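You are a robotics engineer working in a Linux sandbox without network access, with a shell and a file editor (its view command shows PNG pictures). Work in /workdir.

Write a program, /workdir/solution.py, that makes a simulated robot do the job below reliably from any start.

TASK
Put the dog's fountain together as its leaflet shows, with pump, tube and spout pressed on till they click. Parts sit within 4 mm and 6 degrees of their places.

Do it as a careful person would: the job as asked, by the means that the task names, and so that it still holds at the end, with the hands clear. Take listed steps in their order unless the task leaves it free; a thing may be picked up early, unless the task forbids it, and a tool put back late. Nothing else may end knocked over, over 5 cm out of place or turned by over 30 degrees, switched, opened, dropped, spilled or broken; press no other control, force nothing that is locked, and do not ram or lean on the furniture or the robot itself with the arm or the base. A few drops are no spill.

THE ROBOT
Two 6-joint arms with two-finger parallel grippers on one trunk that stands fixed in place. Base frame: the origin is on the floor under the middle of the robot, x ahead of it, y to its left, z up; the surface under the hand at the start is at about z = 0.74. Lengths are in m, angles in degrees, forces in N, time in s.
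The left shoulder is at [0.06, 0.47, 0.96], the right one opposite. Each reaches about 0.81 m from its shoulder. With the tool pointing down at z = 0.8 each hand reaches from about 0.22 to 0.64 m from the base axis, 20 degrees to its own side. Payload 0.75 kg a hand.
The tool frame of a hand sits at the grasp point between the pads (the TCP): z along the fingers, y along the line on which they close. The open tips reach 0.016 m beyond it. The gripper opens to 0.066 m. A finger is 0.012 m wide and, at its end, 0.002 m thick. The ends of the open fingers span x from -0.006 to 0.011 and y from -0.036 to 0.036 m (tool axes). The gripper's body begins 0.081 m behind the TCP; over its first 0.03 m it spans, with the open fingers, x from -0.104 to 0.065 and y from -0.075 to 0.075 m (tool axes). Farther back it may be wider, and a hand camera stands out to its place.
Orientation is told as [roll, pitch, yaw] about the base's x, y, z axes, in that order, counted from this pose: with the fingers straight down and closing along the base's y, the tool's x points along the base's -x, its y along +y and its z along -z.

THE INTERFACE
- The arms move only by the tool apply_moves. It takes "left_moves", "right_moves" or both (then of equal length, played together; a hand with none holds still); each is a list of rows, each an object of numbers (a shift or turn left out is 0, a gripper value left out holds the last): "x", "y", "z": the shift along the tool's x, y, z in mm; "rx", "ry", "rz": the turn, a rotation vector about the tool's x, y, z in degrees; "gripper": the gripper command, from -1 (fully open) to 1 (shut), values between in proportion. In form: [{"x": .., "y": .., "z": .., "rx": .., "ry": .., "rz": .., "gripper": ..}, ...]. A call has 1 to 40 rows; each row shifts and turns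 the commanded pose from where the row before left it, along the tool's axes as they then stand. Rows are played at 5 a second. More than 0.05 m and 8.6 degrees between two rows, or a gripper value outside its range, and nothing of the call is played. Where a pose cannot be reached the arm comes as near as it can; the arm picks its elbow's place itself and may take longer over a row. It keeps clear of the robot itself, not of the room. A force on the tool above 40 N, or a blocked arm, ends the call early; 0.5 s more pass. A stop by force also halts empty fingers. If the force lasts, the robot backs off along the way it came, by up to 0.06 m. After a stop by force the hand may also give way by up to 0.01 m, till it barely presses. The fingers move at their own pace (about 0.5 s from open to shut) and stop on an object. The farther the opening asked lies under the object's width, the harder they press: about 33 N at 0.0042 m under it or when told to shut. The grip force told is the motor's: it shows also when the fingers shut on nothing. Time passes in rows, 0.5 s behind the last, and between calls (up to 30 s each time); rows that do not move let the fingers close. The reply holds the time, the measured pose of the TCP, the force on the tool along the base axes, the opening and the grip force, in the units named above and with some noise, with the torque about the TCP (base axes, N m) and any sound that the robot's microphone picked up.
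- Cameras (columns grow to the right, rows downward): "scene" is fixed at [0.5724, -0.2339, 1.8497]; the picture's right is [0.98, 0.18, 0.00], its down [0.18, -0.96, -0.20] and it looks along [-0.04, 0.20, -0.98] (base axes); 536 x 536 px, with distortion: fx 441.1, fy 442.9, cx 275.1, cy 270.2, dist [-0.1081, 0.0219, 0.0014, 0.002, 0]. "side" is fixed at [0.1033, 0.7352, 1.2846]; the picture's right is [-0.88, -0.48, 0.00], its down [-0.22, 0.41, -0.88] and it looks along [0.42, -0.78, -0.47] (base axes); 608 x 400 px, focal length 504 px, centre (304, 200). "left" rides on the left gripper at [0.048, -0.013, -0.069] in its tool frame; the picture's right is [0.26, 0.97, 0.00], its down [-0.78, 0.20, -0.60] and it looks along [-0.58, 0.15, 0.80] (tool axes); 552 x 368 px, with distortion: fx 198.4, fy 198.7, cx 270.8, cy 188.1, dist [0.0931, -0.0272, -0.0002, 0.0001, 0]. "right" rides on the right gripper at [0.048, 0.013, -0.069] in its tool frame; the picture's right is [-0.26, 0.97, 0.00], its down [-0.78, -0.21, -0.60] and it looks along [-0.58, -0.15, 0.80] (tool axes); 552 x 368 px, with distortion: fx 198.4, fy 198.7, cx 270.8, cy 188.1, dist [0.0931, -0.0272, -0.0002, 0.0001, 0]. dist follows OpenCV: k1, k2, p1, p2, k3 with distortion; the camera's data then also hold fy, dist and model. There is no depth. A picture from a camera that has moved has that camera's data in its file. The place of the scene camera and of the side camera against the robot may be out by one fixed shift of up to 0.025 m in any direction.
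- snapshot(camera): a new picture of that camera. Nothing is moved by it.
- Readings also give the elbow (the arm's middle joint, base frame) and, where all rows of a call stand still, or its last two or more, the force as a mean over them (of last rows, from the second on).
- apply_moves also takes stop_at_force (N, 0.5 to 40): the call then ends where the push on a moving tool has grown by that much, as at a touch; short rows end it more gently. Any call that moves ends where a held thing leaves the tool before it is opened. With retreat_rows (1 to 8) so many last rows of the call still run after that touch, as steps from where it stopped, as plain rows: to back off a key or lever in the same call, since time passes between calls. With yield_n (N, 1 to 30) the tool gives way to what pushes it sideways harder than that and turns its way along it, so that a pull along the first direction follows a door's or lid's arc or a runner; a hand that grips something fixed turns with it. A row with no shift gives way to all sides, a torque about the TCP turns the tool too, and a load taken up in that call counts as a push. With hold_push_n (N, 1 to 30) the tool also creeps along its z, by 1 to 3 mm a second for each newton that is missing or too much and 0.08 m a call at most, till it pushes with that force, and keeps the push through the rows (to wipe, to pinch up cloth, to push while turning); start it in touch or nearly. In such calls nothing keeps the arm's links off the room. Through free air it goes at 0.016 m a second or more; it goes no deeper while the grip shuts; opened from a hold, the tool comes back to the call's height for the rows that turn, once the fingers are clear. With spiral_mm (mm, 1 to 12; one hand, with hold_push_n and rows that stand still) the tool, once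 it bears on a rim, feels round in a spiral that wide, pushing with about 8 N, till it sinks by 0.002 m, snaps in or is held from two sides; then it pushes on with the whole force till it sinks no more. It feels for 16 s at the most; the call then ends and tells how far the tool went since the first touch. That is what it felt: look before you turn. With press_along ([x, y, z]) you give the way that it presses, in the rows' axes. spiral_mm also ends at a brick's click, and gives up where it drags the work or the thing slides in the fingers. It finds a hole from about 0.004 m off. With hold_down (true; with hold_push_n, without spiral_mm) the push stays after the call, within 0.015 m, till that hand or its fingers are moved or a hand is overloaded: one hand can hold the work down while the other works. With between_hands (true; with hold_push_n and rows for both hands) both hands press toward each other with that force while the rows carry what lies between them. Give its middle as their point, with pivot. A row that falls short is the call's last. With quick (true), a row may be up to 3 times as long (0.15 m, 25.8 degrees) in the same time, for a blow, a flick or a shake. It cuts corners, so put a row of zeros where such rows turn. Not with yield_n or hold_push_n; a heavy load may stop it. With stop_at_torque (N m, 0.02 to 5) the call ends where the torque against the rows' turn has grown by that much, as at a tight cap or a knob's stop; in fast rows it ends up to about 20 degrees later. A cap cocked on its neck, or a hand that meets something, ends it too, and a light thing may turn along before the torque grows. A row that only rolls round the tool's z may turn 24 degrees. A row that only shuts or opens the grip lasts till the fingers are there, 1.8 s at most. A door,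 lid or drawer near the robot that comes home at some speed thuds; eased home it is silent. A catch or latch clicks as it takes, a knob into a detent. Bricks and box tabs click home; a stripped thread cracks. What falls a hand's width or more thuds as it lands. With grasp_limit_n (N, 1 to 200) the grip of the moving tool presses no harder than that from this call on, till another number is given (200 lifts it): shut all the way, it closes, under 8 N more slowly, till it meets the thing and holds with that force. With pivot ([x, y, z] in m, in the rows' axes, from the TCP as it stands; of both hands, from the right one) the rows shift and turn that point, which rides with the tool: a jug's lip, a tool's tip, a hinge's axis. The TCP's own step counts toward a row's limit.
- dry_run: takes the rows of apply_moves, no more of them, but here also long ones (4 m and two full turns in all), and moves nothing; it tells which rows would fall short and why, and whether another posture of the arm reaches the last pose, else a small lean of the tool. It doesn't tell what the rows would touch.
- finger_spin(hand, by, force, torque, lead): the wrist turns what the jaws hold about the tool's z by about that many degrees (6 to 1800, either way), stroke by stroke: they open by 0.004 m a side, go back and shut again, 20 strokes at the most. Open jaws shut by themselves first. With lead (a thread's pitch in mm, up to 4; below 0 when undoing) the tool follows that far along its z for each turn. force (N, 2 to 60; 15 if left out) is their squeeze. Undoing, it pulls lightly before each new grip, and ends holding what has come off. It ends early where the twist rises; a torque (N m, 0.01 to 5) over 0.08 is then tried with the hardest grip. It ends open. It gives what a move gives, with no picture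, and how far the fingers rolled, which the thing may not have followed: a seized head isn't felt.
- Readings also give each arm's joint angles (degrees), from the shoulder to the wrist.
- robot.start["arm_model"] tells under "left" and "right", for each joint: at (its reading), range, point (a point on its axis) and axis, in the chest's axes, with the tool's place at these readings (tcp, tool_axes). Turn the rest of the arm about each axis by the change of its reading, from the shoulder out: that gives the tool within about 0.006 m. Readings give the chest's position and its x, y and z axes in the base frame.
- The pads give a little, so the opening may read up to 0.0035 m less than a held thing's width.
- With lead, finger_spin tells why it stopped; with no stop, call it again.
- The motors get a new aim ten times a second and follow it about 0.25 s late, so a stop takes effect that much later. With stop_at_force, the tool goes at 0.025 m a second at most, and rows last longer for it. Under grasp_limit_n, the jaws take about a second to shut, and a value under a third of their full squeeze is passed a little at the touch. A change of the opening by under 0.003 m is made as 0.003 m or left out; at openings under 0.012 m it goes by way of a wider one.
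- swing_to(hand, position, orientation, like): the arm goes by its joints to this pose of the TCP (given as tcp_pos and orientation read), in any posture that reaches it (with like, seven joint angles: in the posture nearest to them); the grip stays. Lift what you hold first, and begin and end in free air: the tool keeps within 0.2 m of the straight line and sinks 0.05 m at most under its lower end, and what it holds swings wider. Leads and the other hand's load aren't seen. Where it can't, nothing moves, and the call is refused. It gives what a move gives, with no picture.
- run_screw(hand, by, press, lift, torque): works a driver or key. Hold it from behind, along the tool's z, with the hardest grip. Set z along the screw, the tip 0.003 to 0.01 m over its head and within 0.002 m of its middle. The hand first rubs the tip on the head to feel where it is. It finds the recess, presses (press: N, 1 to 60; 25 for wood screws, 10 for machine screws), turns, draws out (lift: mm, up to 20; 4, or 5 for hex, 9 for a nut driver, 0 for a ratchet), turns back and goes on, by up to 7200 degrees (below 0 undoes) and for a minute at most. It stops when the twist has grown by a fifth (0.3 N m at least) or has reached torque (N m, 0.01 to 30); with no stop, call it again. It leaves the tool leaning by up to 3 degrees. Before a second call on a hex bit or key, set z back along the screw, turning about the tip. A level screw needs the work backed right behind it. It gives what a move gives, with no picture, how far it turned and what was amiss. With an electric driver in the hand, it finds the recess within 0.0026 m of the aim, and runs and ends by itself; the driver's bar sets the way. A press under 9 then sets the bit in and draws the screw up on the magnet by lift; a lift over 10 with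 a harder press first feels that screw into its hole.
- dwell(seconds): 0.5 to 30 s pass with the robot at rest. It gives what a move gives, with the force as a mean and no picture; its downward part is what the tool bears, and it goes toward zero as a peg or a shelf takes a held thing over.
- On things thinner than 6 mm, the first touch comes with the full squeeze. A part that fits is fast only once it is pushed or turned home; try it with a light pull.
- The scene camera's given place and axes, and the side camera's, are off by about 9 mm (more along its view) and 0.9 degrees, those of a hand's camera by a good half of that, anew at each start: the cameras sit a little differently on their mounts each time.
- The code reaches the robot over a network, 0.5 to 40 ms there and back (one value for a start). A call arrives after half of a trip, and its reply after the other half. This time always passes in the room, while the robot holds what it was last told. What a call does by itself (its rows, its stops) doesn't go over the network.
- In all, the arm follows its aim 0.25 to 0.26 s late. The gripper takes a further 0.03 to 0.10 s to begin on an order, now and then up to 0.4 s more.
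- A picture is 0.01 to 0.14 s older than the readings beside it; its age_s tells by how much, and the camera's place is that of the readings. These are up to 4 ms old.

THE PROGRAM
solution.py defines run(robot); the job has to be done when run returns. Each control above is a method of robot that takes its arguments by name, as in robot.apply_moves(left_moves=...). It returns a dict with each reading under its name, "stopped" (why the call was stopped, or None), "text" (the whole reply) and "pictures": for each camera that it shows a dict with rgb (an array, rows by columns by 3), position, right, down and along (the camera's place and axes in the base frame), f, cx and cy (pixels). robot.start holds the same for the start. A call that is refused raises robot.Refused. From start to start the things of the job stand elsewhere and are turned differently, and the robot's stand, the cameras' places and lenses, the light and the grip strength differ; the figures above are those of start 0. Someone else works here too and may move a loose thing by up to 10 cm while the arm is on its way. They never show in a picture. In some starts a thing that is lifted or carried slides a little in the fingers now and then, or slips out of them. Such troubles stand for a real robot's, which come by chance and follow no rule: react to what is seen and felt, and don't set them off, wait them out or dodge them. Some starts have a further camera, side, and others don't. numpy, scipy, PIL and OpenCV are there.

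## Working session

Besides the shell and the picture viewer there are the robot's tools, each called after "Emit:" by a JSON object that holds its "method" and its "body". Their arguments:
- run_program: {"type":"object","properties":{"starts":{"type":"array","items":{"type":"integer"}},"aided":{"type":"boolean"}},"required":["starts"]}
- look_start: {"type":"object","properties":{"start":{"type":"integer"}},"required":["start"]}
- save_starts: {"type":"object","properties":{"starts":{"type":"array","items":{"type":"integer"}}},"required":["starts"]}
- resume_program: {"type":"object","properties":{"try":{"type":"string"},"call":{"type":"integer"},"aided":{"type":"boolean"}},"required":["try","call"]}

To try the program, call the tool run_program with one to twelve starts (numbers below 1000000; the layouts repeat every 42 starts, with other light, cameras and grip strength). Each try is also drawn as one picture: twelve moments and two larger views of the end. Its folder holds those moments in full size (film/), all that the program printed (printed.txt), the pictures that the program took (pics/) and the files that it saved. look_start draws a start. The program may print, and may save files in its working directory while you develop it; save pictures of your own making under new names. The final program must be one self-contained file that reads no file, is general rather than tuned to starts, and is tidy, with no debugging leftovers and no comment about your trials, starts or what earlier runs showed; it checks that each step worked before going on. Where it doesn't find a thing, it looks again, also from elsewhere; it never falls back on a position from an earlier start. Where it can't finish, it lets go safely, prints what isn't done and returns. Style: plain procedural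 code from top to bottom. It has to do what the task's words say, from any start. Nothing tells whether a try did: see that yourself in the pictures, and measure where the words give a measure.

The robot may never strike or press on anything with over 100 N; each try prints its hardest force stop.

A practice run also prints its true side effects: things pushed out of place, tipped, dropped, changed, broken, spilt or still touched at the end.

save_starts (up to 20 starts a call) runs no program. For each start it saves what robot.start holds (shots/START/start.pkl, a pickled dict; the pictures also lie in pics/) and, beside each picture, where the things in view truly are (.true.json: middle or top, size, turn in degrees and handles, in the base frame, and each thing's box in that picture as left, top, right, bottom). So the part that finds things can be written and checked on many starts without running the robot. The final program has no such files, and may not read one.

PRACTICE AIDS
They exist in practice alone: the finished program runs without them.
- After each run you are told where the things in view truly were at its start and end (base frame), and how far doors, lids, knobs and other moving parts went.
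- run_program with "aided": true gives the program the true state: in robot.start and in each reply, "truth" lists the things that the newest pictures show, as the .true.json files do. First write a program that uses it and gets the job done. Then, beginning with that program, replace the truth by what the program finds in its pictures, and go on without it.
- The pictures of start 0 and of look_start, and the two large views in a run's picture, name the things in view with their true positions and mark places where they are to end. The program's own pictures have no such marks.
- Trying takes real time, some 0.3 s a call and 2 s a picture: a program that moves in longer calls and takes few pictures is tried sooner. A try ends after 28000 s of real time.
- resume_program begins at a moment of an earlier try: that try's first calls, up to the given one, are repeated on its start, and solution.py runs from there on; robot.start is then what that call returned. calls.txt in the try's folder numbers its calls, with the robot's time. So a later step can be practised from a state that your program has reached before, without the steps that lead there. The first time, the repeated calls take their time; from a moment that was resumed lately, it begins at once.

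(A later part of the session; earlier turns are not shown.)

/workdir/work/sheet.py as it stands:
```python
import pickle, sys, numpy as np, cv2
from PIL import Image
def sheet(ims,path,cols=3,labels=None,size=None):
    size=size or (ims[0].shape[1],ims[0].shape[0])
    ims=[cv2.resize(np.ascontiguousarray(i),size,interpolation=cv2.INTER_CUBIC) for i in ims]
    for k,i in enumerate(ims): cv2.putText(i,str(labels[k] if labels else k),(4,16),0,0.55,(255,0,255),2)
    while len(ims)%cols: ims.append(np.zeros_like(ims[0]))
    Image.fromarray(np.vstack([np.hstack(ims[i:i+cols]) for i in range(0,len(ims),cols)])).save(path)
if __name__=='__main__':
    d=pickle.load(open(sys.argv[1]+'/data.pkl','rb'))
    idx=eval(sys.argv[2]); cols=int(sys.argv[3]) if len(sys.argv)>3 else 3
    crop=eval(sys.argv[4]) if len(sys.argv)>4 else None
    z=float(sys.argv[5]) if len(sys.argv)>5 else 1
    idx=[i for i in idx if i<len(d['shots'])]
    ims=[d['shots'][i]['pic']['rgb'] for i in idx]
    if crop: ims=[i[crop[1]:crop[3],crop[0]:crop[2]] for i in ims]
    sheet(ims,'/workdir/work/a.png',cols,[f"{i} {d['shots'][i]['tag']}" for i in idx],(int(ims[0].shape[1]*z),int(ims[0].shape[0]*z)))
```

```bash
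cd /workdir/work; cat src/p5* src/p6*
```

```text
# ---------------------------------------------------------------- finding things

PARTS = ("basin", "tray", "plate", "ring", "cap", "first filter", "second filter", "pump", "tube")
GROUND = np.stack(np.meshgrid(np.arange(0.17, 0.72, 0.002), np.arange(-0.76, 0.66, 0.002), indexing="ij"), axis=-1)
# What stands out from above: its tone, its radius and its height.
SPOTS = {"basin": [(BLUE, 0.03, 0.07)], "tray": [(DARK, 0.009, 0.02)], "plate": [(DARK, 0.009, 0.02)],
         "filter": [(DARK, 0.026, 0.012)], "pump": [(DARK, 0.02, 0.02)], "ring": [(BLUE, 0.03, 0.015)],
         "cap": [(BLUE, 0.02, 0.018)], "tube": [(DARK, 0.005, 0.075), (BLUE, 0.01, 0.05)]}
# The least and the most brightness and blueness of each part, against the white in the picture.
COLOURS = {"basin": (0.15, 1.1, -0.03, 0.6), "tray": (0.4, 2, -0.2, 0.2), "plate": (0.3, 2, -0.2, 0.2),
           "filter": (0.05, 0.42, -0.15, 0.2), "pump": (0.1, 0.6, -0.15, 0.2), "ring": (0.15, 0.7, 0.22, 0.9),
           "cap": (0.3, 1.1, 0.25, 0.9), "tube": (0.38, 2, -0.22, 0.15), "board": (0, 9, -1, 1)}
# The tilts, in degrees, at which a round part may come to lie; and how high the large things' floors are.
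FALLEN = {"tube": (90, 55), "pump": (90, 145), "cap": (53, 180), "ring": (20, 50, 90), "filter": (15, 50, 90)}
FLOORS = {"board": 0, "basin": 0.006, "tray": 0.0044, "plate": 0.01}


def top_view(view, height):
    """The tones as seen from straight above at this height, and where the picture has any."""
    points = apply(inverse(camera_pose(view)), np.dstack([GROUND, np.zeros(GROUND.shape[:2]) + height]))
    pixels = project(view, points)
    shown = ~view.covered[pixel_indices(view, pixels)] & (np.linalg.norm(points[..., :2], axis=-1) < 1.5 * points[..., 2])
    return cv2.remap(view.tones, pixels.astype(np.float32), None, cv2.INTER_LINEAR, borderMode=cv2.BORDER_REPLICATE), shown


def floor_under(name, points):
    """The height on which this part would come to lie at each of the points."""
    if name in world.done or name == "basin":
        return np.full(points.shape[:-1], place_of(name)[2, 3] if name in world.done else BOARD_TOP)
    floor = np.full(points.shape[:-1], BOARD_TOP - 0.01 * SHAPES[kind_of(name)].round)
    for other, height in FLOORS.items():
        if other != name and other in world.parts and world.parts[other].base not in HANDS:
            if other == "basin" and name in FLOORS:
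                height = FITTINGS[name].seats[0][2, 3]
            inside = beyond_footprint(other, place_of(other), points) < 0
            floor[inside] = np.maximum(floor[inside], place_of(other)[2, 3] + height)
    return floor


def right_colour(view, kind, pose):
    where = pixel_indices(view, project(view, apply(pose, SHAPES[kind].flesh)))
    if view.covered[where].all():
        return True
    red, green, blue = np.median(view.rgb[where][~view.covered[where]], axis=0) / view.white
    darkest, brightest, least, most = COLOURS[kind]
    return darkest < (red + green + blue) / 3 < brightest and least < (blue - red) / (blue + red + 1e-6) < most


def best_fit(view, name, groups, deviation):
    """The best fit of the right colour, from one search near each group of guessed poses."""
    camera = inverse(camera_pose(view))
    fits = [match(view, lambda pose: shown_edges(view, name, pose), [camera @ guess for guess in group], np.diag(deviation ** 2))
            for group in groups]
    return max((fit for fit in fits if fit and fit.matched > (20 if view.camera in HANDS else 0) and right_colour(view, kind_of(name), fit.pose)),
               key=lambda fit: fit.share * fit.matched ** 0.1, default=None)


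def resting(kind, pose):
    """What to expect of a loose part that is seen at this pose: its pose and the doubt about it."""
    if kind == "board" or tilt_of(pose) < 10 * DEG and abs(floor_under(kind, pose[None, :2, 3])[0] - BOARD_TOP) < MM:
        return pose_of([pose[0, 3], pose[1, 3], BOARD_TOP], about_z(yaw_of(pose))), doubt(50, 0.3, 0.2, 20)
    return pose, doubt(50, 7, 12, 20)


def adopt(view, name, fit):
    """Take a fit for the thing's new place. A fitted part takes the basin along, turned as little as may be."""
    pose = camera_pose(view) @ fit.pose
    if name in ("basin", *world.done) and name in world.parts:
        flip = pose_of(0, about_z(np.pi * (gap_between(pose, place_of(name))[1] > np.pi / 2)))
        moved = pose @ flip @ inverse(place_of(name)) @ place_of("basin")
        new_stay("basin", resting("basin", moved)[0], doubt(6, 0.3, 0.2, 3))
    else:
        record(view, new_stay(name, *resting(kind_of(name), pose)), fit)
        solve()


def find_board(view):
    tones, shown = top_view(view, BOARD_TOP)
    bright = shown & (tones[..., 0] < 0.55 * np.percentile(tones[shown][:, 0], 20))
    yellow = np.clip(128 + 200 * tones[..., 1] / np.minimum(tones[..., 0], -1), 108, 255).astype(np.uint8)
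    limit = cv2.threshold(yellow[bright], 0, 255, cv2.THRESH_OTSU)[0]
    beige = cv2.morphologyEx((bright & (yellow > limit)).astype(np.uint8), cv2.MORPH_OPEN, np.ones((5, 5), np.uint8))
    cover_of_board = cv2.boxFilter(beige.astype(np.float32), -1, (430, 165), borderType=cv2.BORDER_CONSTANT)
    x, y = GROUND[np.unravel_index(np.argmax(cover_of_board), beige.shape)]
    groups = [[pose_of([x, y + shift, BOARD_TOP], about_z(yaw * DEG)) for yaw in (-4, 0, 4)] for shift in (-0.04, 0, 0.04)]
    fit = best_fit(view, "board", groups, doubt(15, 12, 0.1, 2))
    if fit and fit.share > 0.2:
        adopt(view, "board", fit)
        return fit


def rim_contrast(channel):
    """How much bluer it is just inside than just outside of the basin's outline, in the best of all turns."""
    patch = GROUND[:151, :151] - GROUND[75, 75]
    outlines = [beyond_footprint("basin", pose_of(0, about_z(yaw * DEG)), patch) for yaw in range(0, 180, 8)]
    return np.max([cv2.filter2D(channel, -1, -np.sign(outline) * (np.abs(outline) < 0.012)) for outline in outlines], axis=0)


def blob_contrast(channel, radius):
    """How much a round patch stands out from all sides; an edge counts for little."""
    along_x, along_y = np.gradient(cv2.GaussianBlur(channel, (0, 0), 0.7 * radius / 0.002))
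    (xx, xy), yy = np.gradient(along_x), np.gradient(along_y, axis=1)
    return -(xx + yy) - 0.7 * np.hypot(xx - yy, 2 * xy)


def peaks_of(contrast, allowed, radius, count):
    """The places of the highest peaks, on or near the board."""
    peaks = contrast >= cv2.dilate(contrast, np.ones((int(radius / 0.002) + 5,) * 2, np.uint8))
    peaks &= allowed & (beyond_footprint("board", place_of("board"), GROUND) < 0.08)
    return list(GROUND[peaks][np.argsort(-contrast[peaks])[:count]])


def spots(view, name):
    """Places where something stands out as this part would. From far off, all other parts' places are left out;
    from near by, only the small ones'."""
    free = np.ones(GROUND.shape[:2], bool)
    for other, stay in world.parts.items():
        solid = stay.kind == kind_of(name) or stay.base is None and (view.camera == "scene" or other not in FLOORS)
        if solid and other not in (name, "board", "peg", "basin" * (name in world.done)) and tilt_of(stay.pose) < 30 * DEG:
            free &= beyond_footprint(stay.kind, place_of(other), GROUND) > 4 * MM
    for kind, place in world.refuted:
        if kind == kind_of(name):
            free &= np.linalg.norm(GROUND - place[:2], axis=-1) > 0.02
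    for tone, radius, height in SPOTS[kind_of(name)]:
        tones, shown = top_view(view, floor_under(name, GROUND) + height)
        channel = tones @ tone.astype(np.float32)
        contrast = rim_contrast(np.clip(channel, 0, 25) * shown) if name == "basin" else blob_contrast(channel, radius)
        yield from peaks_of(contrast, free & shown, radius, 3 if name == "basin" else 6)


def changed_places(view, earlier):
    """Where two pictures of the scene camera differ most."""
    (tones, shown), (before, _) = top_view(view, BOARD_TOP + 0.02), top_view(earlier, BOARD_TOP + 0.02)
    change = np.linalg.norm(cv2.GaussianBlur(tones - before, (0, 0), 1.5), axis=-1)
    return peaks_of(blob_contrast(np.minimum(change, 30), 0.03), shown, 0.05, 4)


def find(view, name, hints=()):
    """Search the whole picture for a part: upright, and from near by also fallen over."""
    kind, near = kind_of(name), view.camera in HANDS
    form, places = SHAPES[kind], np.array([*hints, *spots(view, name)]).reshape(-1, 2)
    points = np.c_[places, floor_under(name, places)]
    yaws = [0] if form.round else np.arange(0, 180, 12) * DEG
    groups = [[pose_of(point, about_z(yaw)) for yaw in yaws] for point in points]
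    fit = best_fit(view, name, groups, doubt(8 if kind == "basin" else 6, 3, 0.5, 0.01 if form.round else 4))
    if near and not (fit and fit.share > 0.75):
        if form.round:
            groups = [[lying(kind, point, tilt * DEG, heading) for heading in HEADINGS[::2]] for point in points for tilt in FALLEN[kind]]
        askew = best_fit(view, name, groups, doubt(6, 18 if kind == "tube" else 8, 6, 0.01 if form.round else 4))
        if askew and (not fit or askew.share > fit.share + 0.06):
            fit = askew
    if fit and fit.share > (0.55 if near else 0.45):
        adopt(view, name, fit)
        return fit
# ---------------------------------------------------------------- getting about

def held_by(hand):
    return next((name for name, stay in world.parts.items() if stay.base == hand), None)


def corners_of(name):
    return apply(place_of(name), SHAPES[kind_of(name)].hull)


def safe_height(hand):
    """The height of the TCP from which hand and load pass over everything."""
    load = held_by(hand)
    top = max([BOARD_TOP + SHAPES["tube"].height] + [corners_of(name)[:, 2].max() for name in world.parts if name != load])
    hang = tool_pose(hand)[2, 3] - corners_of(load)[:, 2].min() if load else 0
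    return top + max(hang, TIP) + 0.03


def rise(hand):
    now = tool_pose(hand)
    if now[2, 3] < safe_height(hand) - 8 * MM:
        glide(hand, raised(now, safe_height(hand) - now[2, 3]), 0.02)


def travel(hand, goal):
    """Up, across with the joints turning evenly, and down to the goal."""
    rise(hand)
    if world.arms[hand].adrift:
        anchor(hand)
    first, last = tool_pose(hand), within_reach(hand, raised(goal, max(0, safe_height(hand) - goal[2, 3])))
    start, end = world.arms[hand].q, joints_for(hand, last)
    count = int(max(gap_between(first, last)[0] / 0.035, np.abs(end - start).max() / (6 * DEG))) + 1
    poses = []
    for share in np.arange(1, count + 1) / count:
        pose = tool_pose(hand, start + share * (end - start))
        poses.append(within_reach(hand, raised(pose, first[2, 3] + share * (last[2, 3] - first[2, 3]) - pose[2, 3])))
    follow(hand, poses)
    if last[2, 3] > goal[2, 3]:
        glide(hand, goal, 0.02)


def park(hand):
    """Out of the way of the other arm and of the scene camera."""
    heading = np.sign(SHOULDER[hand][1]) * 25 * DEG
    pose = pose_of(SHOULDER[hand] + about_z(heading) @ [0.25, 0, 0.02], hand_axes(heading))
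    if gap_between(tool_pose(hand), pose)[0] > 0.06:
        travel(hand, pose)


def take_turn(hand):
    park(HANDS[1 - HANDS.index(hand)])


def viewpoint(hand, point, spin, lean, distance=0.24):
    """A pose from which the hand's camera sees a point clear of the fingers."""
    axes = hand_axes(bearing(hand, point) + spin * DEG, lean * DEG)
    pose = pose_of(point - axes @ (distance * unit(np.array([-0.22, 0, 1])) + mount(hand)[:3, 3]), axes)
    return within_reach(hand, raised(pose, max(0, safe_height(hand) + 0.01 - pose[2, 3])))


def distance_from(hand, point):
    return np.linalg.norm(np.asarray(point)[..., :2] - SHOULDER[hand][:2], axis=-1)
```

```bash
cd /workdir/work; cat src/p7* src/p8*
```

```text
# ---------------------------------------------------------------- planning

def fitting(mate, seat, entries, grip, width, reach, relay, clicks=False, sides=(0,)):
    """How a part goes onto its mate, all in mm: the height of its foot above the basin's, the heights above
    that at which it enters something, the height and width at which it is held, how far beyond the arm's
    easy reach it can be fitted, and the cost of setting it down on the way."""
    return SimpleNamespace(mate=mate, seats=[pose_of([x * MM, 0, seat * MM]) for x in sides], entries=np.array(entries) * MM,
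                           grip=grip * MM, width=width * MM, reach=reach * MM, relay=relay, clicks=clicks)


FITTINGS = {"pump": fitting("basin", 6, [4], 19, 39.8, 65, 1.5, clicks=True),
            "ring": fitting("pump", 11, [25], 15, 57.6, 65, 1.5),
            "tube": fitting("pump", 36, [10], 42, 16, 115, 5, clicks=True),
            "tray": fitting("tube", 46, [66, 29], 19, 29.5, 115, 3),
            "filter": fitting("tray", 50.4, [3.5], 13.5, 52, 115, 1.5, sides=(-56, 56)),
            "plate": fitting("tube", 68, [44, 7], 22, 31.5, 125, 3),
            "cap": fitting("tube", 102, [10], 20, 41.5, 125, 1.5, clicks=True)}
ORDER = ("pump", "ring", "tube", "tray", "first filter", "second filter", "plate", "cap")
EASY_REACH = 0.58
PINCH = np.array([2, 0, 8]) * MM                     # the middle of the fingertips' faces, in the tool's frame
FINGERTIPS = np.array([2 * MM, 0, TIP])
HAND_BOXES = (((-27, 27), (-80, 80), (-99, -71)), ((40, 67), (-30, 30), (-88, -61)),
              ((-125, -45), (-35, 35), (-140, -92)), ((-40, 40), (-40, 40), (-200, -110)))
HAND_BODY = np.concatenate([np.stack(np.meshgrid(*[np.linspace(low, high, (high - low) // 18 + 2) for low, high in box]), -1).reshape(-1, 3)
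                            for box in HAND_BOXES]) * MM
HEADINGS = np.arange(0, 360, 10) * DEG


def opening_for(name):
    return 0.035 if name == "basin" else min(OPEN, FITTINGS[kind_of(name)].width + 0.018)


def hand_points(width):
    corners = finger_corners(width)
    rings = np.concatenate([corners, (corners + np.roll(corners, 1, axis=2)) / 2], axis=2)
    return np.concatenate([np.linspace(rings[:, :-1], rings[:, 1:], 4, endpoint=False).reshape(-1, 3), HAND_BODY])


def layout(name, pose):
    """Where everything is if this thing is at that pose."""
    carried = {other: pose @ stay.pose for other, stay in world.parts.items() if stay.base == name}
    return {**{other: place_of(other) for other in world.parts}, **carried, name: pose}


def clearance(tools, width, places):
    """The least gap between the hand at each of these poses and the things in their places."""
    points = np.einsum("nij,pj->npi", tools[:, :3, :3], hand_points(width)) + tools[:, None, :3, 3]
    gaps = points[..., 2] - (BOARD_TOP - 0.01)
    for name, pose in places.items():
        form, local = SHAPES[kind_of(name)], apply(inverse(pose), points)
        near = (np.abs(local[..., 0]) < form.half[0] + 0.015) & (np.abs(local[..., 1]) < form.half[1] + 0.015)
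        near &= local[..., 2] < form.height + 0.015
        gaps[near] = np.minimum(gaps[near], distance_to(kind_of(name), local[near]))
    return gaps.min(1)


def effort(hand, tools):
    """How awkward these poses are for an arm, which must also be able to come to them from above."""
    lean, q = np.arccos(np.clip(-tools[..., 2, 2], -1, 1)) / DEG, joints_for(hand, tools) / DEG
    costs = (np.maximum(0, stretch(hand, tools) - 0.55) / 0.04) ** 2 + (lean / 30) ** 2 + (q[..., 5] / 110) ** 2 + (q[..., 3] / 50) ** 2
    return np.where((lean < 58) & reachable(hand, tools) & reachable(hand, raised(tools, 0.05)), costs, np.inf)


def pose_costs(hand, tools, width, places):
    """The cost of each of these poses of the hand, among things in their places."""
    costs = effort(hand, tools)
    if (able := np.isfinite(costs)).any():
        gaps = clearance(tools[able], width, places)
        costs[able] += np.where(gaps > 1.5 * MM, (np.maximum(0, 9 * MM - gaps) / (4 * MM)) ** 2, np.inf)
    return costs


def grasp_costs(hand, name, pose, grasps):
    """The cost of each way to hold a thing at this pose; a grasp is the tool's pose in the thing's frame."""
    return pose_costs(hand, pose @ grasps, opening_for(name), layout(name, pose))


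def grasp_at(point, heading, lean):
    return pose_of(point, hand_axes(heading, lean)) @ pose_of(-PINCH)


def grasps_of(name, pose):
    """By heading and manner. The jaws close across the part's axis; one that has fallen over may be taken
    from any side, and by the very tips."""
    leans, depths = (np.arange(-20, 56, 5), [0]) if tilt_of(pose) < 10 * DEG else (np.arange(-180, 180, 5), [0, -5.5 * MM])
    manners = [grasp_at([0, 0, FITTINGS[kind_of(name)].grip], 0, lean * DEG) @ pose_of([0, 0, depth]) for lean in leans for depth in depths]
    return np.array([pose_of(0, about_z(heading)) for heading in HEADINGS])[:, None] @ manners


def cheapest(plans):
    return min((plan for plan in plans if plan and np.isfinite(plan.cost)), key=lambda plan: plan.cost, default=None)


def plan_move(name, source, targets):
    """The easiest way to take a part from one pose to any of some others in one hand, or None."""
    grasps, plans = grasps_of(name, source), []
    for hand in HANDS:
        taking = grasp_costs(hand, name, source, grasps)
        manners = np.isfinite(taking).any(0)
        for target in targets if manners.any() else []:
            giving = grasp_costs(hand, name, target, grasps[:, manners])
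            giving = giving.min(0) if SHAPES[kind_of(name)].round else np.minimum(giving, np.roll(giving, len(HEADINGS) // 2, 0))
            costs = taking[:, manners] + giving
            best = np.unravel_index(np.argmin(costs), costs.shape)
            plans.append(SimpleNamespace(hand=hand, grasp=grasps[:, manners][best], target=target, cost=costs[best]))
    return cheapest(plans)


def free_seats(name):
    taken = [world.parts[other].pose for other in world.done if kind_of(other) == kind_of(name)]
    return [seat for seat in FITTINGS[kind_of(name)].seats if all(gap_between(seat, pose)[0] > 0.03 for pose in taken)]


def plan_fitting(name, source):
    """The easiest way from a pose into a free seat, or None."""
    return plan_move(name, source, [place_of("basin") @ seat for seat in free_seats(name)])


def plan_release(hand, name, targets):
    """The easiest way to hold the part in a hand at one of these poses or their like turns, or None."""
    turns = [pose_of(0, about_z(yaw)) for yaw in (HEADINGS if SHAPES[kind_of(name)].round else (0, np.pi))]
    grasps = np.array(turns) @ inverse(world.parts[name].pose)
    return cheapest(SimpleNamespace(target=target @ like, cost=cost) for target in targets
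                    for like, cost in zip(turns, grasp_costs(hand, name, target, grasps)))


def room_at(name, places, yaw):
    """The gap that an upright thing would leave to all others at each of these places."""
    form = SHAPES[kind_of(name)]
    gaps = np.full(places.shape[:-1], 0.1)
    for other, stay in world.parts.items():
        if other not in (name, "board") and stay.base is None:
            offsets = corners_of(other)[:, :2] - places[..., None, :]
            gaps = np.minimum(gaps, beyond_footprint(kind_of(name), pose_of(0, about_z(yaw)), offsets).min(-1))
            gaps = np.minimum(gaps, beyond_footprint(stay.kind, stay.pose, places) - form.half.min())
    return gaps


def strain(distance, kind):
    """A rough cost of working on a part at this distance from the shoulder."""
    share = np.maximum(distance - EASY_REACH, 0) / FITTINGS[kind].reach
    return 3 * share ** 2 + 40 * np.maximum(share - 1, 0)


def free_places(name):
    """Poses on the board where a part could stand on its way to the basin, the handiest first."""
    kind, source, places = kind_of(name), place_of(name), GROUND[::8, ::8].reshape(-1, 2)
    form = SHAPES[kind]
    places = places[beyond_footprint("board", place_of("board"), places) < -min(form.half[0] + 0.015, 0.05)]
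    first = min(HANDS, key=lambda hand: distance_from(hand, source[:3, 3]))
    rough = np.min([strain(distance_from(hand, places), "pump") + strain(distance_from(hand, place_of("basin")[:3, 3]), kind) for hand in HANDS], axis=0)
    rough += strain(distance_from(first, places), "cap") + np.linalg.norm(places - source[:2, 3], axis=1)
    choices = []
    for yaw in [0] if form.round else np.arange(0, 180, 20) * DEG:
        room = room_at(name, places, yaw)
        costs = np.where(room > 0.012, rough + (np.maximum(0, 0.06 - room) / 0.03) ** 2, np.inf)
        for _ in range(6 if form.round else 1):
            best = np.argmin(costs)
            choices.append((costs[best], pose_of([*places[best], BOARD_TOP], about_z(yaw))))
            costs[np.linalg.norm(places - places[best], axis=1) < 0.04] = np.inf
    return [spot for cost, spot in sorted(choices, key=lambda choice: choice[0]) if np.isfinite(cost)]


def plan_relay(name):
    """The easiest way to a free place from which the part can then be fitted, or None."""
    plans = []
    for spot in free_places(name):
        if (plan := plan_move(name, place_of(name), [spot])) and (onward := plan_fitting(name, spot)):
            plan.cost += onward.cost
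            plans.append(plan)
    return cheapest(plans)


def askew_places(name):
    """For a part that cannot be stood upright: sets of poses at the free places, each set leaning more."""
    kind, spots = kind_of(name), free_places(name)
    yield spots
    for tilt in np.arange(15, 76, 15) * DEG if SHAPES[kind].round else []:
        yield [lying(kind, spot[:3, 3], tilt, heading) for spot in spots[:3] for heading in HEADINGS[::4]]


def plan_righting(name):
    """The way to a free place that leaves the part the most upright, or None."""
    plans = (plan_move(name, place_of(name), spots) for spots in askew_places(name))
    return next(filter(None, plans), None)


def plan_tap():
    """A pose with the shut fingers' tips over the high side of the ring, as high as the pump's top."""
    ring = place_of("ring")
    point = apply(ring, 0.0255 * unit(ring[2, :3] * [1, 1, 0]) + [0, 0, SHAPES["ring"].height])
    point[2] = place_of("pump")[2, 3] + 0.032
    tools = np.array([pose_of(point, hand_axes(heading, lean * DEG)) for heading in HEADINGS for lean in range(-10, 41, 5)]) @ pose_of(-FINGERTIPS)
    places = {name: place_of(name) for name in world.parts if name != "ring"}
    costs = {hand: pose_costs(hand, tools, 0, places) for hand in HANDS}
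    return cheapest(SimpleNamespace(hand=hand, target=tools[np.argmin(costs[hand])], cost=costs[hand].min()) for hand in HANDS)


def basin_costs(places, yaw, names):
    """A rough cost of fitting these parts with the basin at each of the places."""
    total = (np.maximum(0, 0.04 - room_at("basin", places, yaw)) / 0.035) ** 2
    for name in names:
        kind, source = kind_of(name), place_of(name)[:3, 3]
        for seat in FITTINGS[kind].seats:
            away = {hand: distance_from(hand, places + (about_z(yaw) @ seat[:3, 3])[:2]) for hand in HANDS}
            ways = [strain(np.maximum(away[hand], distance_from(hand, source)), kind) for hand in HANDS]
            ways += [strain(away[hand], kind) + FITTINGS[kind].relay for hand in HANDS]
            total += np.min(ways, axis=0) / len(FITTINGS[kind].seats)
    return total


def basin_grasps():
    """Pinches of the basin's wall."""
    x, y = SHAPES["basin"].half - 2 * MM
    walls = [([along, side * y, 0.062], 0) for side in (-1, 1) for along in (-0.05, 0, 0.05)]
    walls += [([side * x, along, 0.062], 90) for side in (-1, 1) for along in (-0.03, 0, 0.03)]
    return np.array([grasp_at(point, (heading + flip) * DEG, lean * DEG)
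                     for point, heading in walls for flip in (0, 180) for lean in (-10, 0, 10, 20, 30)])


def plan_shift(names, gain):
    """A slide of the basin to where these parts are easier to fit, if one is worth that much; else None."""
    now = place_of("basin")
    shifts = np.stack(np.meshgrid(*[np.arange(-0.2, 0.201, 0.01)] * 2), -1).reshape(-1, 2)
    shifts = shifts[beyond_footprint("board", place_of("board"), now[:2, 3] + shifts) < -0.04]
    present = basin_costs(now[None, :2, 3], yaw_of(now), names)[0]
    least_room = min(0.012, room_at("basin", now[None, :2, 3], yaw_of(now))[0] - MM)
    choices = []
    for swing in np.arange(-45, 46, 15) * DEG:
        costs = basin_costs(now[:2, 3] + shifts, yaw_of(now) + swing, names) + 3 * np.linalg.norm(shifts, axis=1) + 0.7 * abs(swing)
        free = np.flatnonzero(costs < present - gain)
        for share in np.linspace(1, 0.1, 10):
            free = free[room_at("basin", now[:2, 3] + share * shifts[free], yaw_of(now) + share * swing) > (0.012 if share == 1 else least_room)]
        choices += [(costs[i], pose_of(now[:3, 3] + [*shifts[i], 0], about_z(swing) @ now[:3, :3])) for i in free]
    grasps = basin_grasps()
    off_middle = np.abs(grasps @ np.r_[PINCH, 1])[:, :2].min(1)
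    taking = {hand: grasp_costs(hand, "basin", now, grasps) + off_middle / 0.05 for hand in HANDS}
    for _, target in sorted(choices, key=lambda choice: choice[0])[:150]:
        plans = []
        for hand in HANDS:
            if len(able := np.flatnonzero(np.isfinite(taking[hand]))):
                costs = taking[hand][able] + grasp_costs(hand, "basin", target, grasps[able])
                plans.append(SimpleNamespace(hand=hand, grasp=grasps[able[np.argmin(costs)]], target=target, cost=costs.min()))
        if plan := cheapest(plans):
            return plan
    return None
# ---------------------------------------------------------------- looking

def picture(camera):
    reply = world.robot.snapshot(camera=camera)
    listen(reply)
    return view_from(camera, reply["pictures"][camera])


def is_expected(fit):
    return fit is not None and fit.surprise < 25


def loosen(name):
    """Allow for a thing having shifted a little since it was last seen."""
    stay = world.parts[name]
    if stay.base is None:
        pose, deviation = resting(stay.kind, stay.pose)
        new_stay(name, pose, np.r_[8 * MM, 8 * MM, deviation[2:5], 4 * DEG])
    else:
        new_stay(name, stay.pose, doubt(3, 6, 10, 4), stay.base)


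def look(hand, *wanted, fingers=False):
    """Learn from all that a hand's camera shows. Returns whether it shows the wanted things."""
    view = picture(hand)
    if fingers:
        sight_fingers(view)
    eye, missing = camera_pose(view)[:3, 3], set(wanted)
    names = [name for name in PARTS if name in world.parts and world.parts[name].base in (None, "basin", hand)]
    for name in sorted(names, key=lambda name: np.linalg.norm(place_of(name)[:3, 3] - eye) ** 2 / SHAPES[kind_of(name)].half[0]):
        before, fit = dict(world.parts), sight(view, name)
        stay = world.parts[name]
        if name in wanted and not is_expected(fit):
            loosen("basin" if name in world.done else name)
            fit = sight(view, name)
        if is_expected(fit) and fit.matched > 15 and (stay.seen or stay.base or right_colour(view, stay.kind, fit.pose)):
            record(view, world.parts[name], fit)
            world.parts["basin" if name in world.done else name].seen = True
            missing.discard(name)
            if fingers or name in wanted:
                solve(2)
        else:
            world.parts = before
    solve(2)
    world.view = view
    return not missing


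def look_at(hand, name, spin=0, lean=15, **options):
    take_turn(hand)
    travel(hand, viewpoint(hand, place_of(name)[:3, 3], spin, lean))
    return look(hand, name, **options)


def nearest_hand(name):
    return min(HANDS, key=lambda hand: distance_from(hand, place_of(name)[:3, 3]))


def fountain_top():
    """The large part by which the fountain shows from above."""
    return next((name for name in ("plate", "tray") if name in world.done), "basin")


def loose_parts():
    """The fountain as far as it is built, and the parts that are neither fitted nor in a hand."""
    return [fountain_top()] + [name for name in PARTS[1:] if name not in world.parts or world.parts[name].base is None]


def overlook():
    """With both arms out of the way, bring the loose parts' places up to date from the scene camera."""
    for hand in HANDS:
        park(hand)
    view = picture("scene")
    if "board" not in world.parts and not find_board(view):
        raise Trouble("the board is not in sight")
    gone = [name for name in loose_parts() if name not in world.parts or not is_expected(sight(view, name))]
    former = {name: world.parts.pop(name) for name in gone if name != fountain_top() and name in world.parts}
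    for name in gone:
        if not find(view, name) and name in former:
            world.parts[name] = former[name]
            former[name].seen = False


def sweep(name):
    """Search for a part with the hands' cameras, all along the board."""
    for y in (0.3, 0.1, -0.1, -0.3):
        hand = HANDS[y < 0]
        take_turn(hand)
        for x in (-0.08, 0.08):
            travel(hand, viewpoint(hand, apply(place_of("board"), [x, y, 0]), 0, 10, 0.3))
            if find(picture(hand), name):
                return True
    return False


def survey():
    """Make sure of where every loose part is: found from above and seen from near by."""
    overlook()
    for name in loose_parts():
        for _ in range(4):
            if name not in world.parts and not sweep(name):
                raise Trouble(f"the {name} is not in sight")
            hand = nearest_hand(name)
            fountain = name == fountain_top()
            if world.parts["basin" if fountain else name].seen or look_at(hand, name) or look_at(hand, name, 40, 25) or fountain:
                break
            world.refuted.append((kind_of(name), world.parts.pop(name).pose[:3, 3]))
            overlook()
        if name not in world.parts:
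            raise Trouble(f"the {name} is not in sight")
    world.refuted.clear()


def get_bearings():
    """Learn each arm's errors by looking at a large part from several sides."""
    overlook()
    for hand in HANDS:
        large = [name for name in ("tray", "plate", "basin") if name in world.parts]
        if not large:
            raise Trouble("the fountain's parts are not in sight")
        name = min(large, key=lambda name: distance_from(hand, place_of(name)[:3, 3]))
        for spin, lean in ((0, 15), (70, 0), (-45, 30)):
            look_at(hand, name, spin, lean, fingers=True)
        take_turn(hand)
        travel(hand, viewpoint(hand, apply(place_of("board"), [-0.06, 0, 0]), 0, 15))
        look(hand)
    survey()
    new_stay("peg", place_of("tube"), doubt(1, 1, 1, 1))
```

```bash
cd /workdir/work; cat src/p9* dbg.py lib.py ed.py
```

```text
# ---------------------------------------------------------------- handling


def approach(hand, name, grasp):
    """Bring the open jaws down round a thing, looking on the way. Returns the tool's pose in the thing's frame."""
    take_turn(hand)
    set_jaws(hand, opening_for(name))
    planned = place_of(name) @ grasp
    above = corners_of(name)[:, 2].max() - apply(planned, PINCH)[2] + 0.014
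    travel(hand, raised(planned, above + 0.025))
    for height in (above + 0.025, above):
        if not look(hand, name) or gap_between(place_of(name) @ grasp, planned)[0] > 0.02:
            world.parts[name].seen = False
            raise Trouble(f"the {name} is not where it was")
        goal = place_of(name) @ grasp
        if height > above:
            glide(hand, raised(goal, above), 0.01)
        settle(hand, raised(goal, above), PINCH, 1.5 * MM, 4 * MM)
    if sink(hand, goal, PINCH, 2 * MM) > 5 * MM:
        raise Trouble(f"the fingers do not get down round the {name}")
    settle(hand, goal, PINCH, 0.9 * MM, 1.2 * MM)


def jaws_fit(hand, name):
    if name == "ring":
        return 0.036 < world.arms[hand].width < 0.057
    return abs(world.arms[hand].width + 1.2 * MM - FITTINGS[kind_of(name)].width) < 3 * MM


def pick_up(hand, name, grasp):
    fitting = FITTINGS[kind_of(name)]
    approach(hand, name, grasp)
    if name == "ring":
        # The foam is only nipped; the jaws take a while to come to rest on it.
        set_jaws(hand, 0, grasp_limit_n=1.5)
        take_readings(world.robot.dwell(seconds=2.5))
    else:
        set_jaws(hand, 0, grasp_limit_n=200)
    if not jaws_fit(hand, name):
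        raise Trouble(f"the fingers did not get hold of the {name}")
    held = inverse(tool_pose(hand)) @ place_of(name)
    held = shifted(held, [0, -apply(held, [0, 0, fitting.grip])[1], 0])
    new_stay(name, held, doubt(1, 0.8, 3, 2), hand)
    glide(hand, raised(tool_pose(hand), 0.02), 0.005)
    rise(hand)
    check_hold(hand, name)


def check_hold(hand, name, *others):
    """Look at the part in a hand, and at what it is to go onto. The jaws tell whether the part is still there."""
    seen = look(hand, name, *others)
    if not jaws_fit(hand, name):
        raise Trouble(f"the {name} has slipped in the fingers")
    if not seen and others and not look(hand, *others):
        raise Trouble(f"the {others[0]} is not where it was")


def let_go(hand, name):
    """Open the jaws and draw the hand straight up."""
    pose = place_of(name)
    if name == "ring":
        set_jaws(hand, 0.0585)
        take_readings(world.robot.dwell(seconds=1.5))
    set_jaws(hand, opening_for(name))
    glide(hand, raised(tool_pose(hand), SHAPES[kind_of(name)].height * (name != "basin") / 2 + 0.04), 0.01)
    return pose


def set_down(hand, name, spots=()):
    """Put the part in a hand down on the board: at one of these poses, or else wherever that can be done."""
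    plans = (plan_release(hand, name, choice) for choice in chain([spots], askew_places(name)))
    if not (plan := next(filter(None, plans), None)):
        raise Trouble(f"there is no room to set the {name} down")
    travel(hand, raised(plan.target @ inverse(world.parts[name].pose), 0.02))
    check_hold(hand, name)
    goal, foot = plan.target @ inverse(world.parts[name].pose), world.parts[name].pose[:3, 3]
    sink(hand, goal, foot, -4 * MM)
    bear_down(hand, goal, foot, 0)
    new_stay(name, *resting(kind_of(name), let_go(hand, name)))
    loosen(name)
    look(hand, name)


def shift_basin(plan):
    """Pinch the basin's wall, lift that side a little and slide it over the board."""
    hand = plan.hand
    approach(hand, "basin", plan.grasp)
    set_jaws(hand, 0, grasp_limit_n=200)
    if not 1.5 * MM < world.arms[hand].width < 9 * MM:
        raise Trouble("the fingers did not get hold of the basin")
    goal = plan.target @ inverse(place_of("basin")) @ tool_pose(hand)
    glide(hand, raised(tool_pose(hand), 0.012), 0.004)
    glide(hand, raised(goal, 0.012), 0.01)
    lead = np.zeros(3)
    for _ in range(2):
        lead += (goal[:3, 3] - tool_pose(hand)[:3, 3]) * [0.9, 0.9, 0]
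        follow(hand, [shifted(raised(goal, 0.012), lead)])
    glide(hand, raised(tool_pose(hand), goal[2, 3] - tool_pose(hand)[2, 3]), 0.004)
    new_stay("basin", resting("basin", tool_pose(hand) @ inverse(goal) @ plan.target)[0], doubt(8, 0.3, 0.2, 5))
    let_go(hand, "basin")
    look(hand, "basin")


def aim(name, seat):
    """The tool's pose that brings the held part to its seat, in line with what it goes onto."""
    mate = FITTINGS[kind_of(name)].mate
    pose = place_of("basin") @ seat
    if mate != "basin":
        top = [seat[0, 3], 0, SHAPES[mate].height]
        off = apply(place_of(mate), top) - apply(place_of("basin") @ FITTINGS[mate].seats[0], top)
        pose = shifted(pose, off * [1, 1, 0])
    return pose @ inverse(world.parts[name].pose)


def feed_in(hand, name, seat, offset):
    """Line the held part up above each opening and lower it. Returns how high above its seat it came to rest."""
    fitting, large = FITTINGS[kind_of(name)], not SHAPES[kind_of(name)].round
    for number, entry in enumerate(fitting.entries):
        if number == 0:
            glide(hand, raised(aim(name, seat), entry + 9 * MM), 0.01)
            check_hold(hand, name)
            goal, foot = shifted(aim(name, seat), offset), world.parts[name].pose[:3, 3]
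        elif (height := sink(hand, goal, foot, entry + 7 * MM)) > entry + 10 * MM:
            return height
        settle(hand, raised(goal, entry + 5 * MM), foot, 1.5 * MM if number else 0.5 * MM, 2 * MM, (0.4 if large else 3) * DEG)
    if name == "ring":
        # The nipped ring is too narrow for the pump; let go at its mouth, it rounds out and slides down.
        sink(hand, goal, foot, entry - 1.5 * MM)
        settle(hand, raised(goal, entry - MM), foot, MM, 2.5 * MM, 5 * DEG)
        return 0
    return sink(hand, goal, foot, -4 * MM)


def press_home(hand, name, seat, clicks):
    """Push harder and harder till the click."""
    goal, foot = aim(name, seat), world.parts[name].pose[:3, 3]
    goal = shifted(goal, (apply(tool_pose(hand), foot) - apply(goal, foot)) * [1, 1, 0])
    for force in range(9, 40, 3):
        if world.clicks > clicks:
            break
        bear_down(hand, goal, foot, force)
    return world.clicks > clicks


def insert(hand, name, seat):
    """Put the part in a hand into its seat."""
    fitting, clicks = FITTINGS[kind_of(name)], world.clicks
    travel(hand, raised(aim(name, seat), max(fitting.entries[0] + 0.025, 0.06)))
    check_hold(hand, name, *[fountain_top()] * SHAPES[kind_of(name)].round)
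    for angle in (None, 0, 120, 240):
        offset = np.zeros(3) if angle is None else about_z(angle * DEG) @ [1.2 * MM, 0, 0]
        if feed_in(hand, name, seat, offset) < np.clip(0.6 * fitting.entries[-1], 2.5 * MM, 6 * MM):
            break
    else:
        raise Trouble(f"the {name} does not go in")
    clicked = fitting.clicks and press_home(hand, name, seat, clicks)
    if name != "ring":
        bear_down(hand, tool_pose(hand), world.parts[name].pose[:3, 3], 0)
    if fitting.clicks and not clicked:
        raise Trouble(f"the {name} does not click")
    let_go(hand, name)
    confirm(hand, name, seat)


def off_seat(pose, seat):
    """How far a part is beside and above its seat, both given in the basin's frame."""
    off = pose[:3, 3] - seat[:3, 3]
    return np.hypot(off[0], off[1]), abs(off[2])


def confirm(hand, name, seat):
    """Count a part as fitted if it has clicked or is seen to sit in its seat; else it is loose again."""
    seat = pose_of(seat[:3, 3])
    if FITTINGS[kind_of(name)].clicks:
        new_stay(name, seat, doubt(0.3, 0.5, 0.5, 0.1), "basin")
    else:
        new_stay(name, seat, doubt(2, 3, 3, 2), "basin")
        if not (look(hand, name) or look_at(hand, name)):
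            del world.parts[name]
            raise Trouble(f"the {name} is not in its seat")
        stay = world.parts[name]
        if max(off_seat(stay.pose, seat)) > 3.4 * MM or tilt_of(stay.pose) > 6 * DEG:
            new_stay(name, place_of(name), doubt(2, 2, 3, 2)).seen = True
            raise Trouble(f"the {name} does not sit right")
        stay.guess, stay.deviation = seat, doubt(1.2, 1, 0.5, 1)
        solve()
    world.done.append(name)


def tap_ring(plan):
    """Tap the high side of a ring that has wedged on the pump."""
    hand = plan.hand
    take_turn(hand)
    set_jaws(hand, 0, grasp_limit_n=200)
    travel(hand, raised(plan.target, 0.035))
    settle(hand, raised(plan.target, 0.025), FINGERTIPS, 1.2 * MM, 3 * MM, 5 * DEG)
    sink(hand, plan.target, FINGERTIPS, 0)
    glide(hand, raised(tool_pose(hand), 0.055), 0.01)
    set_jaws(hand, OPEN)
    confirm(hand, "ring", FITTINGS["ring"].seats[0])


# ---------------------------------------------------------------- the job

def fetch(name):
    """Take a part in the hand that can fit it, or else do what makes that possible."""
    fitting, place = FITTINGS[kind_of(name)], place_of(name)
    if name in ("pump", "ring", "tube", "tray") and not any(map(over_basin, loose_parts()[1:])):
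        coming = ORDER[ORDER.index(name):3 if name != "tray" else None]
        if plan := plan_shift(coming, 1.5 if name in ("pump", "tray") else 5):
            return shift_basin(plan)
    plan = plan_fitting(name, place)
    if plan is None or plan.cost > 6 + fitting.relay:
        relay = plan_relay(name) or plan is None and plan_righting(name)
        if relay and (plan is None or relay.cost < plan.cost + 2):
            pick_up(relay.hand, name, relay.grasp)
            return set_down(relay.hand, name, [relay.target])
    if plan is None:
        raise Trouble(f"there is no way to bring the {name} to its seat")
    if not SHAPES[kind_of(name)].round and not over_basin(name):
        # The part will hide the basin, so look at that first from where the hand will then be.
        take_turn(plan.hand)
        tools = np.array([plan.target @ pose_of(0, about_z(yaw)) @ plan.grasp for yaw in (0, np.pi)])
        travel(plan.hand, raised(tools[np.argmin(effort(plan.hand, tools))], fitting.entries[0] + 0.02))
        if not look(plan.hand, fountain_top()):
            raise Trouble("the basin is not where it was")
    pick_up(plan.hand, name, plan.grasp)


def over_basin(name):
    return beyond_footprint("basin", place_of("basin"), place_of(name)[:3, 3]) < 0


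def advance(name):
    """One move on the way to having this part in its place."""
    if world.parts[name].base is None:
        pose = inverse(place_of("basin")) @ place_of(name)
        for seat in free_seats(name):
            beside, above = off_seat(pose, seat)
            if max(beside, above) < 3 * MM and tilt_of(pose) < 5 * DEG and not FITTINGS[kind_of(name)].clicks:
                look_at(nearest_hand(name), name)
                return confirm(nearest_hand(name), name, seat)
            if name == "ring" and beside < 6 * MM and tilt_of(pose) < 23 * DEG and (plan := plan_tap()):
                return tap_ring(plan)
        fetch(name)
    if (hand := world.parts[name].base) in HANDS:
        if plan := plan_release(hand, name, [place_of("basin") @ seat for seat in free_seats(name)]):
            insert(hand, name, inverse(place_of("basin")) @ plan.target)
        else:
            set_down(hand, name)


def regroup():
    """After a mishap: open the empty hands and lift both clear."""
    for hand in HANDS:
        if (name := held_by(hand)) and not jaws_fit(hand, name):
            del world.parts[name]
        if not held_by(hand) and world.arms[hand].width < OPEN - 0.02:
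            set_jaws(hand, world.arms[hand].width + 0.02)
        rise(hand)


def run(robot):
    world.robot = robot
    start_knowledge(robot.start)
    for hand in HANDS:
        anchor(hand)
    get_bearings()
    build()


def build():
    for name in ORDER[len(world.done):]:
        for _ in range(7):
            try:
                survey()
                advance(name)
            except Trouble as trouble:
                print(f"While fitting the {name}: {trouble}.")
                regroup()
            if name in world.done:
                break
        else:
            break
    for hand in HANDS:
        park(hand)
    left = [name for name in ORDER if name not in world.done]
    print(f"Not fitted: {', '.join(left)}." if left else "The fountain is put together.")
# dev wrapper: logs and records everything; never part of the final program
import lib
from lib import *
import functools, traceback
G=lib.__dict__
LOG=open('log.txt','w'); S=SimpleNamespace(n=0,shots=[],truth=None,depth=0,t=0,cur=None)
def out(*a): print(f'{S.n:4d}','  '*S.depth+' '.join(str(x) for x in a),file=LOG,flush=True)
class Proxy:
    def __init__(s,r): s.r=r; s.start=r.start
    def __getattr__(s,k):
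        f=getattr(s.r,k)
        def g(**kw):
            o=f(**kw); S.n+=1; S.t=o.get('time_s',S.t)
            if o.get('stopped'):
                S.truth=o.get('truth'); out('!!',o['stopped'][:70],'w',o.get('left_gripper_width'),o.get('right_gripper_width'),f't={S.t}',*[tr(n) for n,s in W.parts.items() if s.base in HANDS])
            for l in o['text'].splitlines():
                if l.startswith('heard'): out('**',l)
            S.truth=o.get('truth')
            if k=='snapshot':
                S.truth=o.get('truth'); c=kw['camera']
                S.cur=dict(n=S.n,cam=c,pic=o['pictures'][c],truth=S.truth,fits=[]); S.shots.append(S.cur)
            return o
        return g
def wrapf(name,pre=None,post=None,nest=True):
    f=G[name]
    def g(*a,**k):
        if pre: out(name,pre(*a,**k))
        S.depth+=nest
        try: r=f(*a,**k)
        finally: S.depth-=nest
        if post: 
            t=post(r,*a,**k)
            if t is not None: out(name,t)
        return r
    G[name]=g
def lean_of(g): return np.arctan2(-g[2,0],-g[2,2])/DEG
def mm(v): return np.round(np.array(v)*1000,1)
def tr(name):
    if not S.truth: return ''
    B=[t for t in S.truth if 'basin' in t['name']]; r=''
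    for t in S.truth:
        if true_pose(t)[0]==kind_of(name):
            if B and name!='basin' and np.hypot(*(np.array(t['centre'])-B[0]['centre'])[:2])<.09:
                d=about_z(-B[0]['yaw']*DEG)[:2,:2]@(np.array(t['centre'])-B[0]['centre'])[:2]
                r+=f" T{mm(d)} z{(t['foot_top_z'][0]-.75)*1000:.0f} t{t['tilt']:.0f}"+(f" y{wrap(t['yaw']-B[0]['yaw'],180):.0f}" if name in('tray','plate') else '')
            elif name in W.parts and np.hypot(*(np.array(t['centre'])-place_of(name)[:3,3])[:2])<.05: r+=f" T{mm(t['centre'])} t{t['tilt']:.0f}"
    return r
def p_sight(r,view,name,*a):
    if r: S.cur['fits'].append((name,r.pose,r.share,r.matched,r.surprise,shown_edges(view,name,r.pose)))
def p_look(r,hand,*wanted,**k):
    S.cur.update(q={h:W.arms[h].q.copy() for h in HANDS},w={h:W.arms[h].width for h in HANDS},tag=' '.join(wanted),mount=mount(hand),places={n:place_of(n) for n in W.parts},eye=tool_pose(hand)@mount(hand))
    t=f'#{len(S.shots)-1} {hand[0]} {"ok" if r else "MISSING"} '
    for name,pose,sh,m,su,_ in S.cur['fits']:
        if name in wanted or su>25:
            t+=f' {name[:4]}:{sh:.2f}/{m:.0f}/{su:.0f}'
            if name in wanted and name in W.parts: t+=str(mm((S.cur['eye']@pose)[:3,3]-place_of(name)[:3,3]))
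        else: t+=' '+name[:2]
    for n in wanted:
        if n in W.parts and W.parts[n].base=='basin': t+=f' | off{mm(W.parts[n].pose[:3,3])} t{tilt_of(W.parts[n].pose)/DEG:.1f}'
        if n in W.parts and W.parts[n].base in HANDS: t+=f' | in{mm(apply(inverse(W.parts[n].pose),PINCH))} t{tilt_of(place_of(n))/DEG:.1f}'
        t+=tr(n)
    return t
def miss(hand,goal,point): return mm(apply(tool_pose(hand),point)-apply(goal,point))
wrapf('sight',post=p_sight,nest=False); wrapf('look',post=p_look,nest=False)
wrapf('find',post=lambda r,v,n: f'{n} {v.camera} '+(f'{r.share:.2f} {mm(place_of(n)[:3,3])} t{tilt_of(place_of(n))/DEG:.0f}'+tr(n) if r else 'NONE') if W.done or len(S.shots)>1 or not r else None)
wrapf('advance',pre=lambda n:f'{n} t={S.t:.0f} cpu={time.process_time():.0f}')
wrapf('pick_up',pre=lambda h,n,g:f'{h} {n} lean {lean_of(g):.0f} at {mm(place_of(n)[:3,3])}',post=lambda r,h,n,g:f'w={W.arms[h].width*1000:.1f}')
wrapf('set_down',pre=lambda h,n,s=():f'{h} {n} {s and mm(s[0][:3,3])}')
wrapf('shift_basin',pre=lambda p:f'{p.hand} {mm(place_of("basin")[:2,3])} -> {mm(p.target[:2,3])} r{gap_between(p.target,place_of("basin"))[1]/DEG:.0f}',post=lambda r,p:f'missed by {np.array(gap_between(p.target,place_of("basin")))/[MM,DEG]}')
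wrapf('insert',pre=lambda h,n,s:f'{h} {n} d={distance_from(h,place_of("basin")[:3,3]):.3f}')
wrapf('settle',post=lambda r,h,g,p,*a:None if r and len(a)<3 else f'{r} {miss(h,g,p)} yaw {yaw_of(tool_pose(h)@inverse(g))/DEG:.1f} ang {gap_between(g,tool_pose(h))[1]/DEG:.1f}'+(tr(held_by(h)) if held_by(h) else ''))
wrapf('tap_ring',pre=lambda p:f'{p.hand} {p.cost:.1f}'+tr('ring'))
wrapf('sink',post=lambda r,h,g,p,f:None if f>0 and r<f+.002 else f'{miss(h,g,p)} F{W.arms[h].force}')
wrapf('press_home',post=lambda r,h,n,s,c:f'{r} {miss(h,aim(n,s),W.parts[n].pose[:3,3])} F{W.arms[h].force} cmd {S.force}')
_bd=G['bear_down']; S.force=0
def bd(h,g,p,f,*a): S.force=f; return _bd(h,g,p,f,*a)
G['bear_down']=bd
S.plays=[]; S.wanted=None
_play=G['play']
def play_(h,commands,rest=0):
    a=W.arms[h]; f=sys._getframe(1); rec=dict(n=S.n,h=h,q0=a.q.copy(),c0=a.command.copy(),cs=np.array(commands),by=f.f_code.co_name,up=f.f_back.f_code.co_name,load=held_by(h),t0=S.t,trim=a.trim.copy(),fw=a.forward.copy())
    if rec['by']=='nudge': rec.update(wanted=f.f_locals['wanted'].copy(),lift=f.f_locals['lift'],free=f.f_locals['free'],miss=f.f_locals['miss'].copy())
    try: return _play(h,commands,rest)
    finally: rec.update(q1=a.q.copy(),F=a.force.copy(),t1=S.t); S.plays.append(rec)
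G['play']=play_
def checkpoint():
    pickle.dump({k:v for k,v in vars(W).items() if k not in('robot','view')},open(f'ck_{S.n}.pkl','wb'))
_adv=G['advance']
def adv(n): checkpoint(); return _adv(n)
G['advance']=adv
_tk=G['take_readings']
def _print(*a): out('>>',*a); print(*a)
G['print']=_print
def run(robot):
    t0=time.time()
    try:
        if os.path.exists('/workdir/work/hook.py'): exec(open('/workdir/work/hook.py').read(),globals())
        if robot.start.get('time_s',1)>0:
            f=open('/workdir/work/resume.txt').read().strip(); vars(W).update(pickle.load(open('/workdir/runs/'+f,'rb'))); S.n=int(f.split('_')[-1][:-4]); W.robot=Proxy(robot); G['build']()
        else: G['run'](Proxy(robot))
    except Exception: out(traceback.format_exc()); raise
    finally:
        out(f'end t={S.t:.0f} real={time.time()-t0:.0f} cpu={time.process_time():.0f}'); pickle.dump(S.shots,open('data.pkl','wb')); pickle.dump(S.plays,open('plays.pkl','wb'))
# dev: load production sources into this namespace
import sys, pickle, glob, time, os
sys.path.insert(0,'/workdir/work')
for _f in sorted(glob.glob('/workdir/work/src/p*.py')): exec(compile(open(_f).read(),_f,'exec'))
np.set_printoptions(precision=1,suppress=True,linewidth=200)
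from sheet import sheet
W=world
TRUE={'basin':'basin','pump':'pump','ring':'ring','tube':'tube','tray':'tray','filter':'carbon','plate':'plate','cap':'cap','board':'board'}
def true_pose(t):
    k=[k for k,v in TRUE.items() if v in t['name']]
    if not k: return None,None
    k=k[0]; p=np.array(t['centre'],float); p[2]=t['foot_top_z'][0] if k!='board' else .75
    if t['tilt'] and k!='board': p[2]=t['centre'][2]-SHAPES[k].height/2
    yaw=t['yaw']*DEG if SHAPES[k].core.any() else 0
    if k=='board': yaw=wrap(yaw+np.pi/2,np.pi)
    return k,pose_of(p,about_z(yaw))
def draw(view,items,z=2,gamma=.7):
    im=cv2.resize((255*(view.rgb/255.).clip(0,1)**gamma).astype(np.uint8),None,fx=z,fy=z,interpolation=cv2.INTER_CUBIC)
    for edges,pose,col in items:
        if not len(edges): continue
        px,n,_=trace(view,edges,pose); off,clear=nearest_edges(view,px,n,edges[:,3],2); cov=view.covered[pixel_indices(view,px)]
        for (u,v),o,c,h in zip((px+.5)*z-.5,off,clear,cov):
            if not h: cv2.circle(im,(int(u*16),int(v*16)),int(7+4*z),col or ((0,255,0) if c>.5 and abs(o)<.8 else (255,0,0)),-1,cv2.LINE_AA,4)
    return im
def around(view,im,name,pose,z,size=235):
    f=SHAPES[kind_of(name)]; V=apply(pose,[0,0,f.height/2]); u,v=project(view,V)*z; r=int(z*view.focal[0]*(max(f.half.max(),f.height/2)*1.25+.008)/np.linalg.norm(V))
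    return cv2.resize(cv2.getRectSubPix(im,(2*r,2*r),(float(u),float(v))),(size,size),interpolation=cv2.INTER_AREA)
def sub(f,*pairs):
    import glob
    p=glob.glob(f'/workdir/work/src/{f}*.py')[0] if len(f)<=3 else '/workdir/work/'+f
    s=open(p).read()
    for a,b in zip(pairs[::2],pairs[1::2]):
        assert s.count(a)==1,(f,s.count(a),a[:70])
        s=s.replace(a,b)
    open(p,'w').write(s)
def fn(f,name,new):
    "replace a whole top-level function"
    import glob,re
    p=glob.glob(f'/workdir/work/src/{f}*.py')[0]; s=open(p).read()
    m=re.search(r'^def '+name+r'\(.*?(?=^\S|\Z)',s,re.S|re.M); assert m,name
    s=s[:m.start()]+(new.strip('\n')+'\n\n\n' if new.strip() else '')+s[m.end():]
    open(p,'w').write(s.rstrip('\n')+'\n')
```

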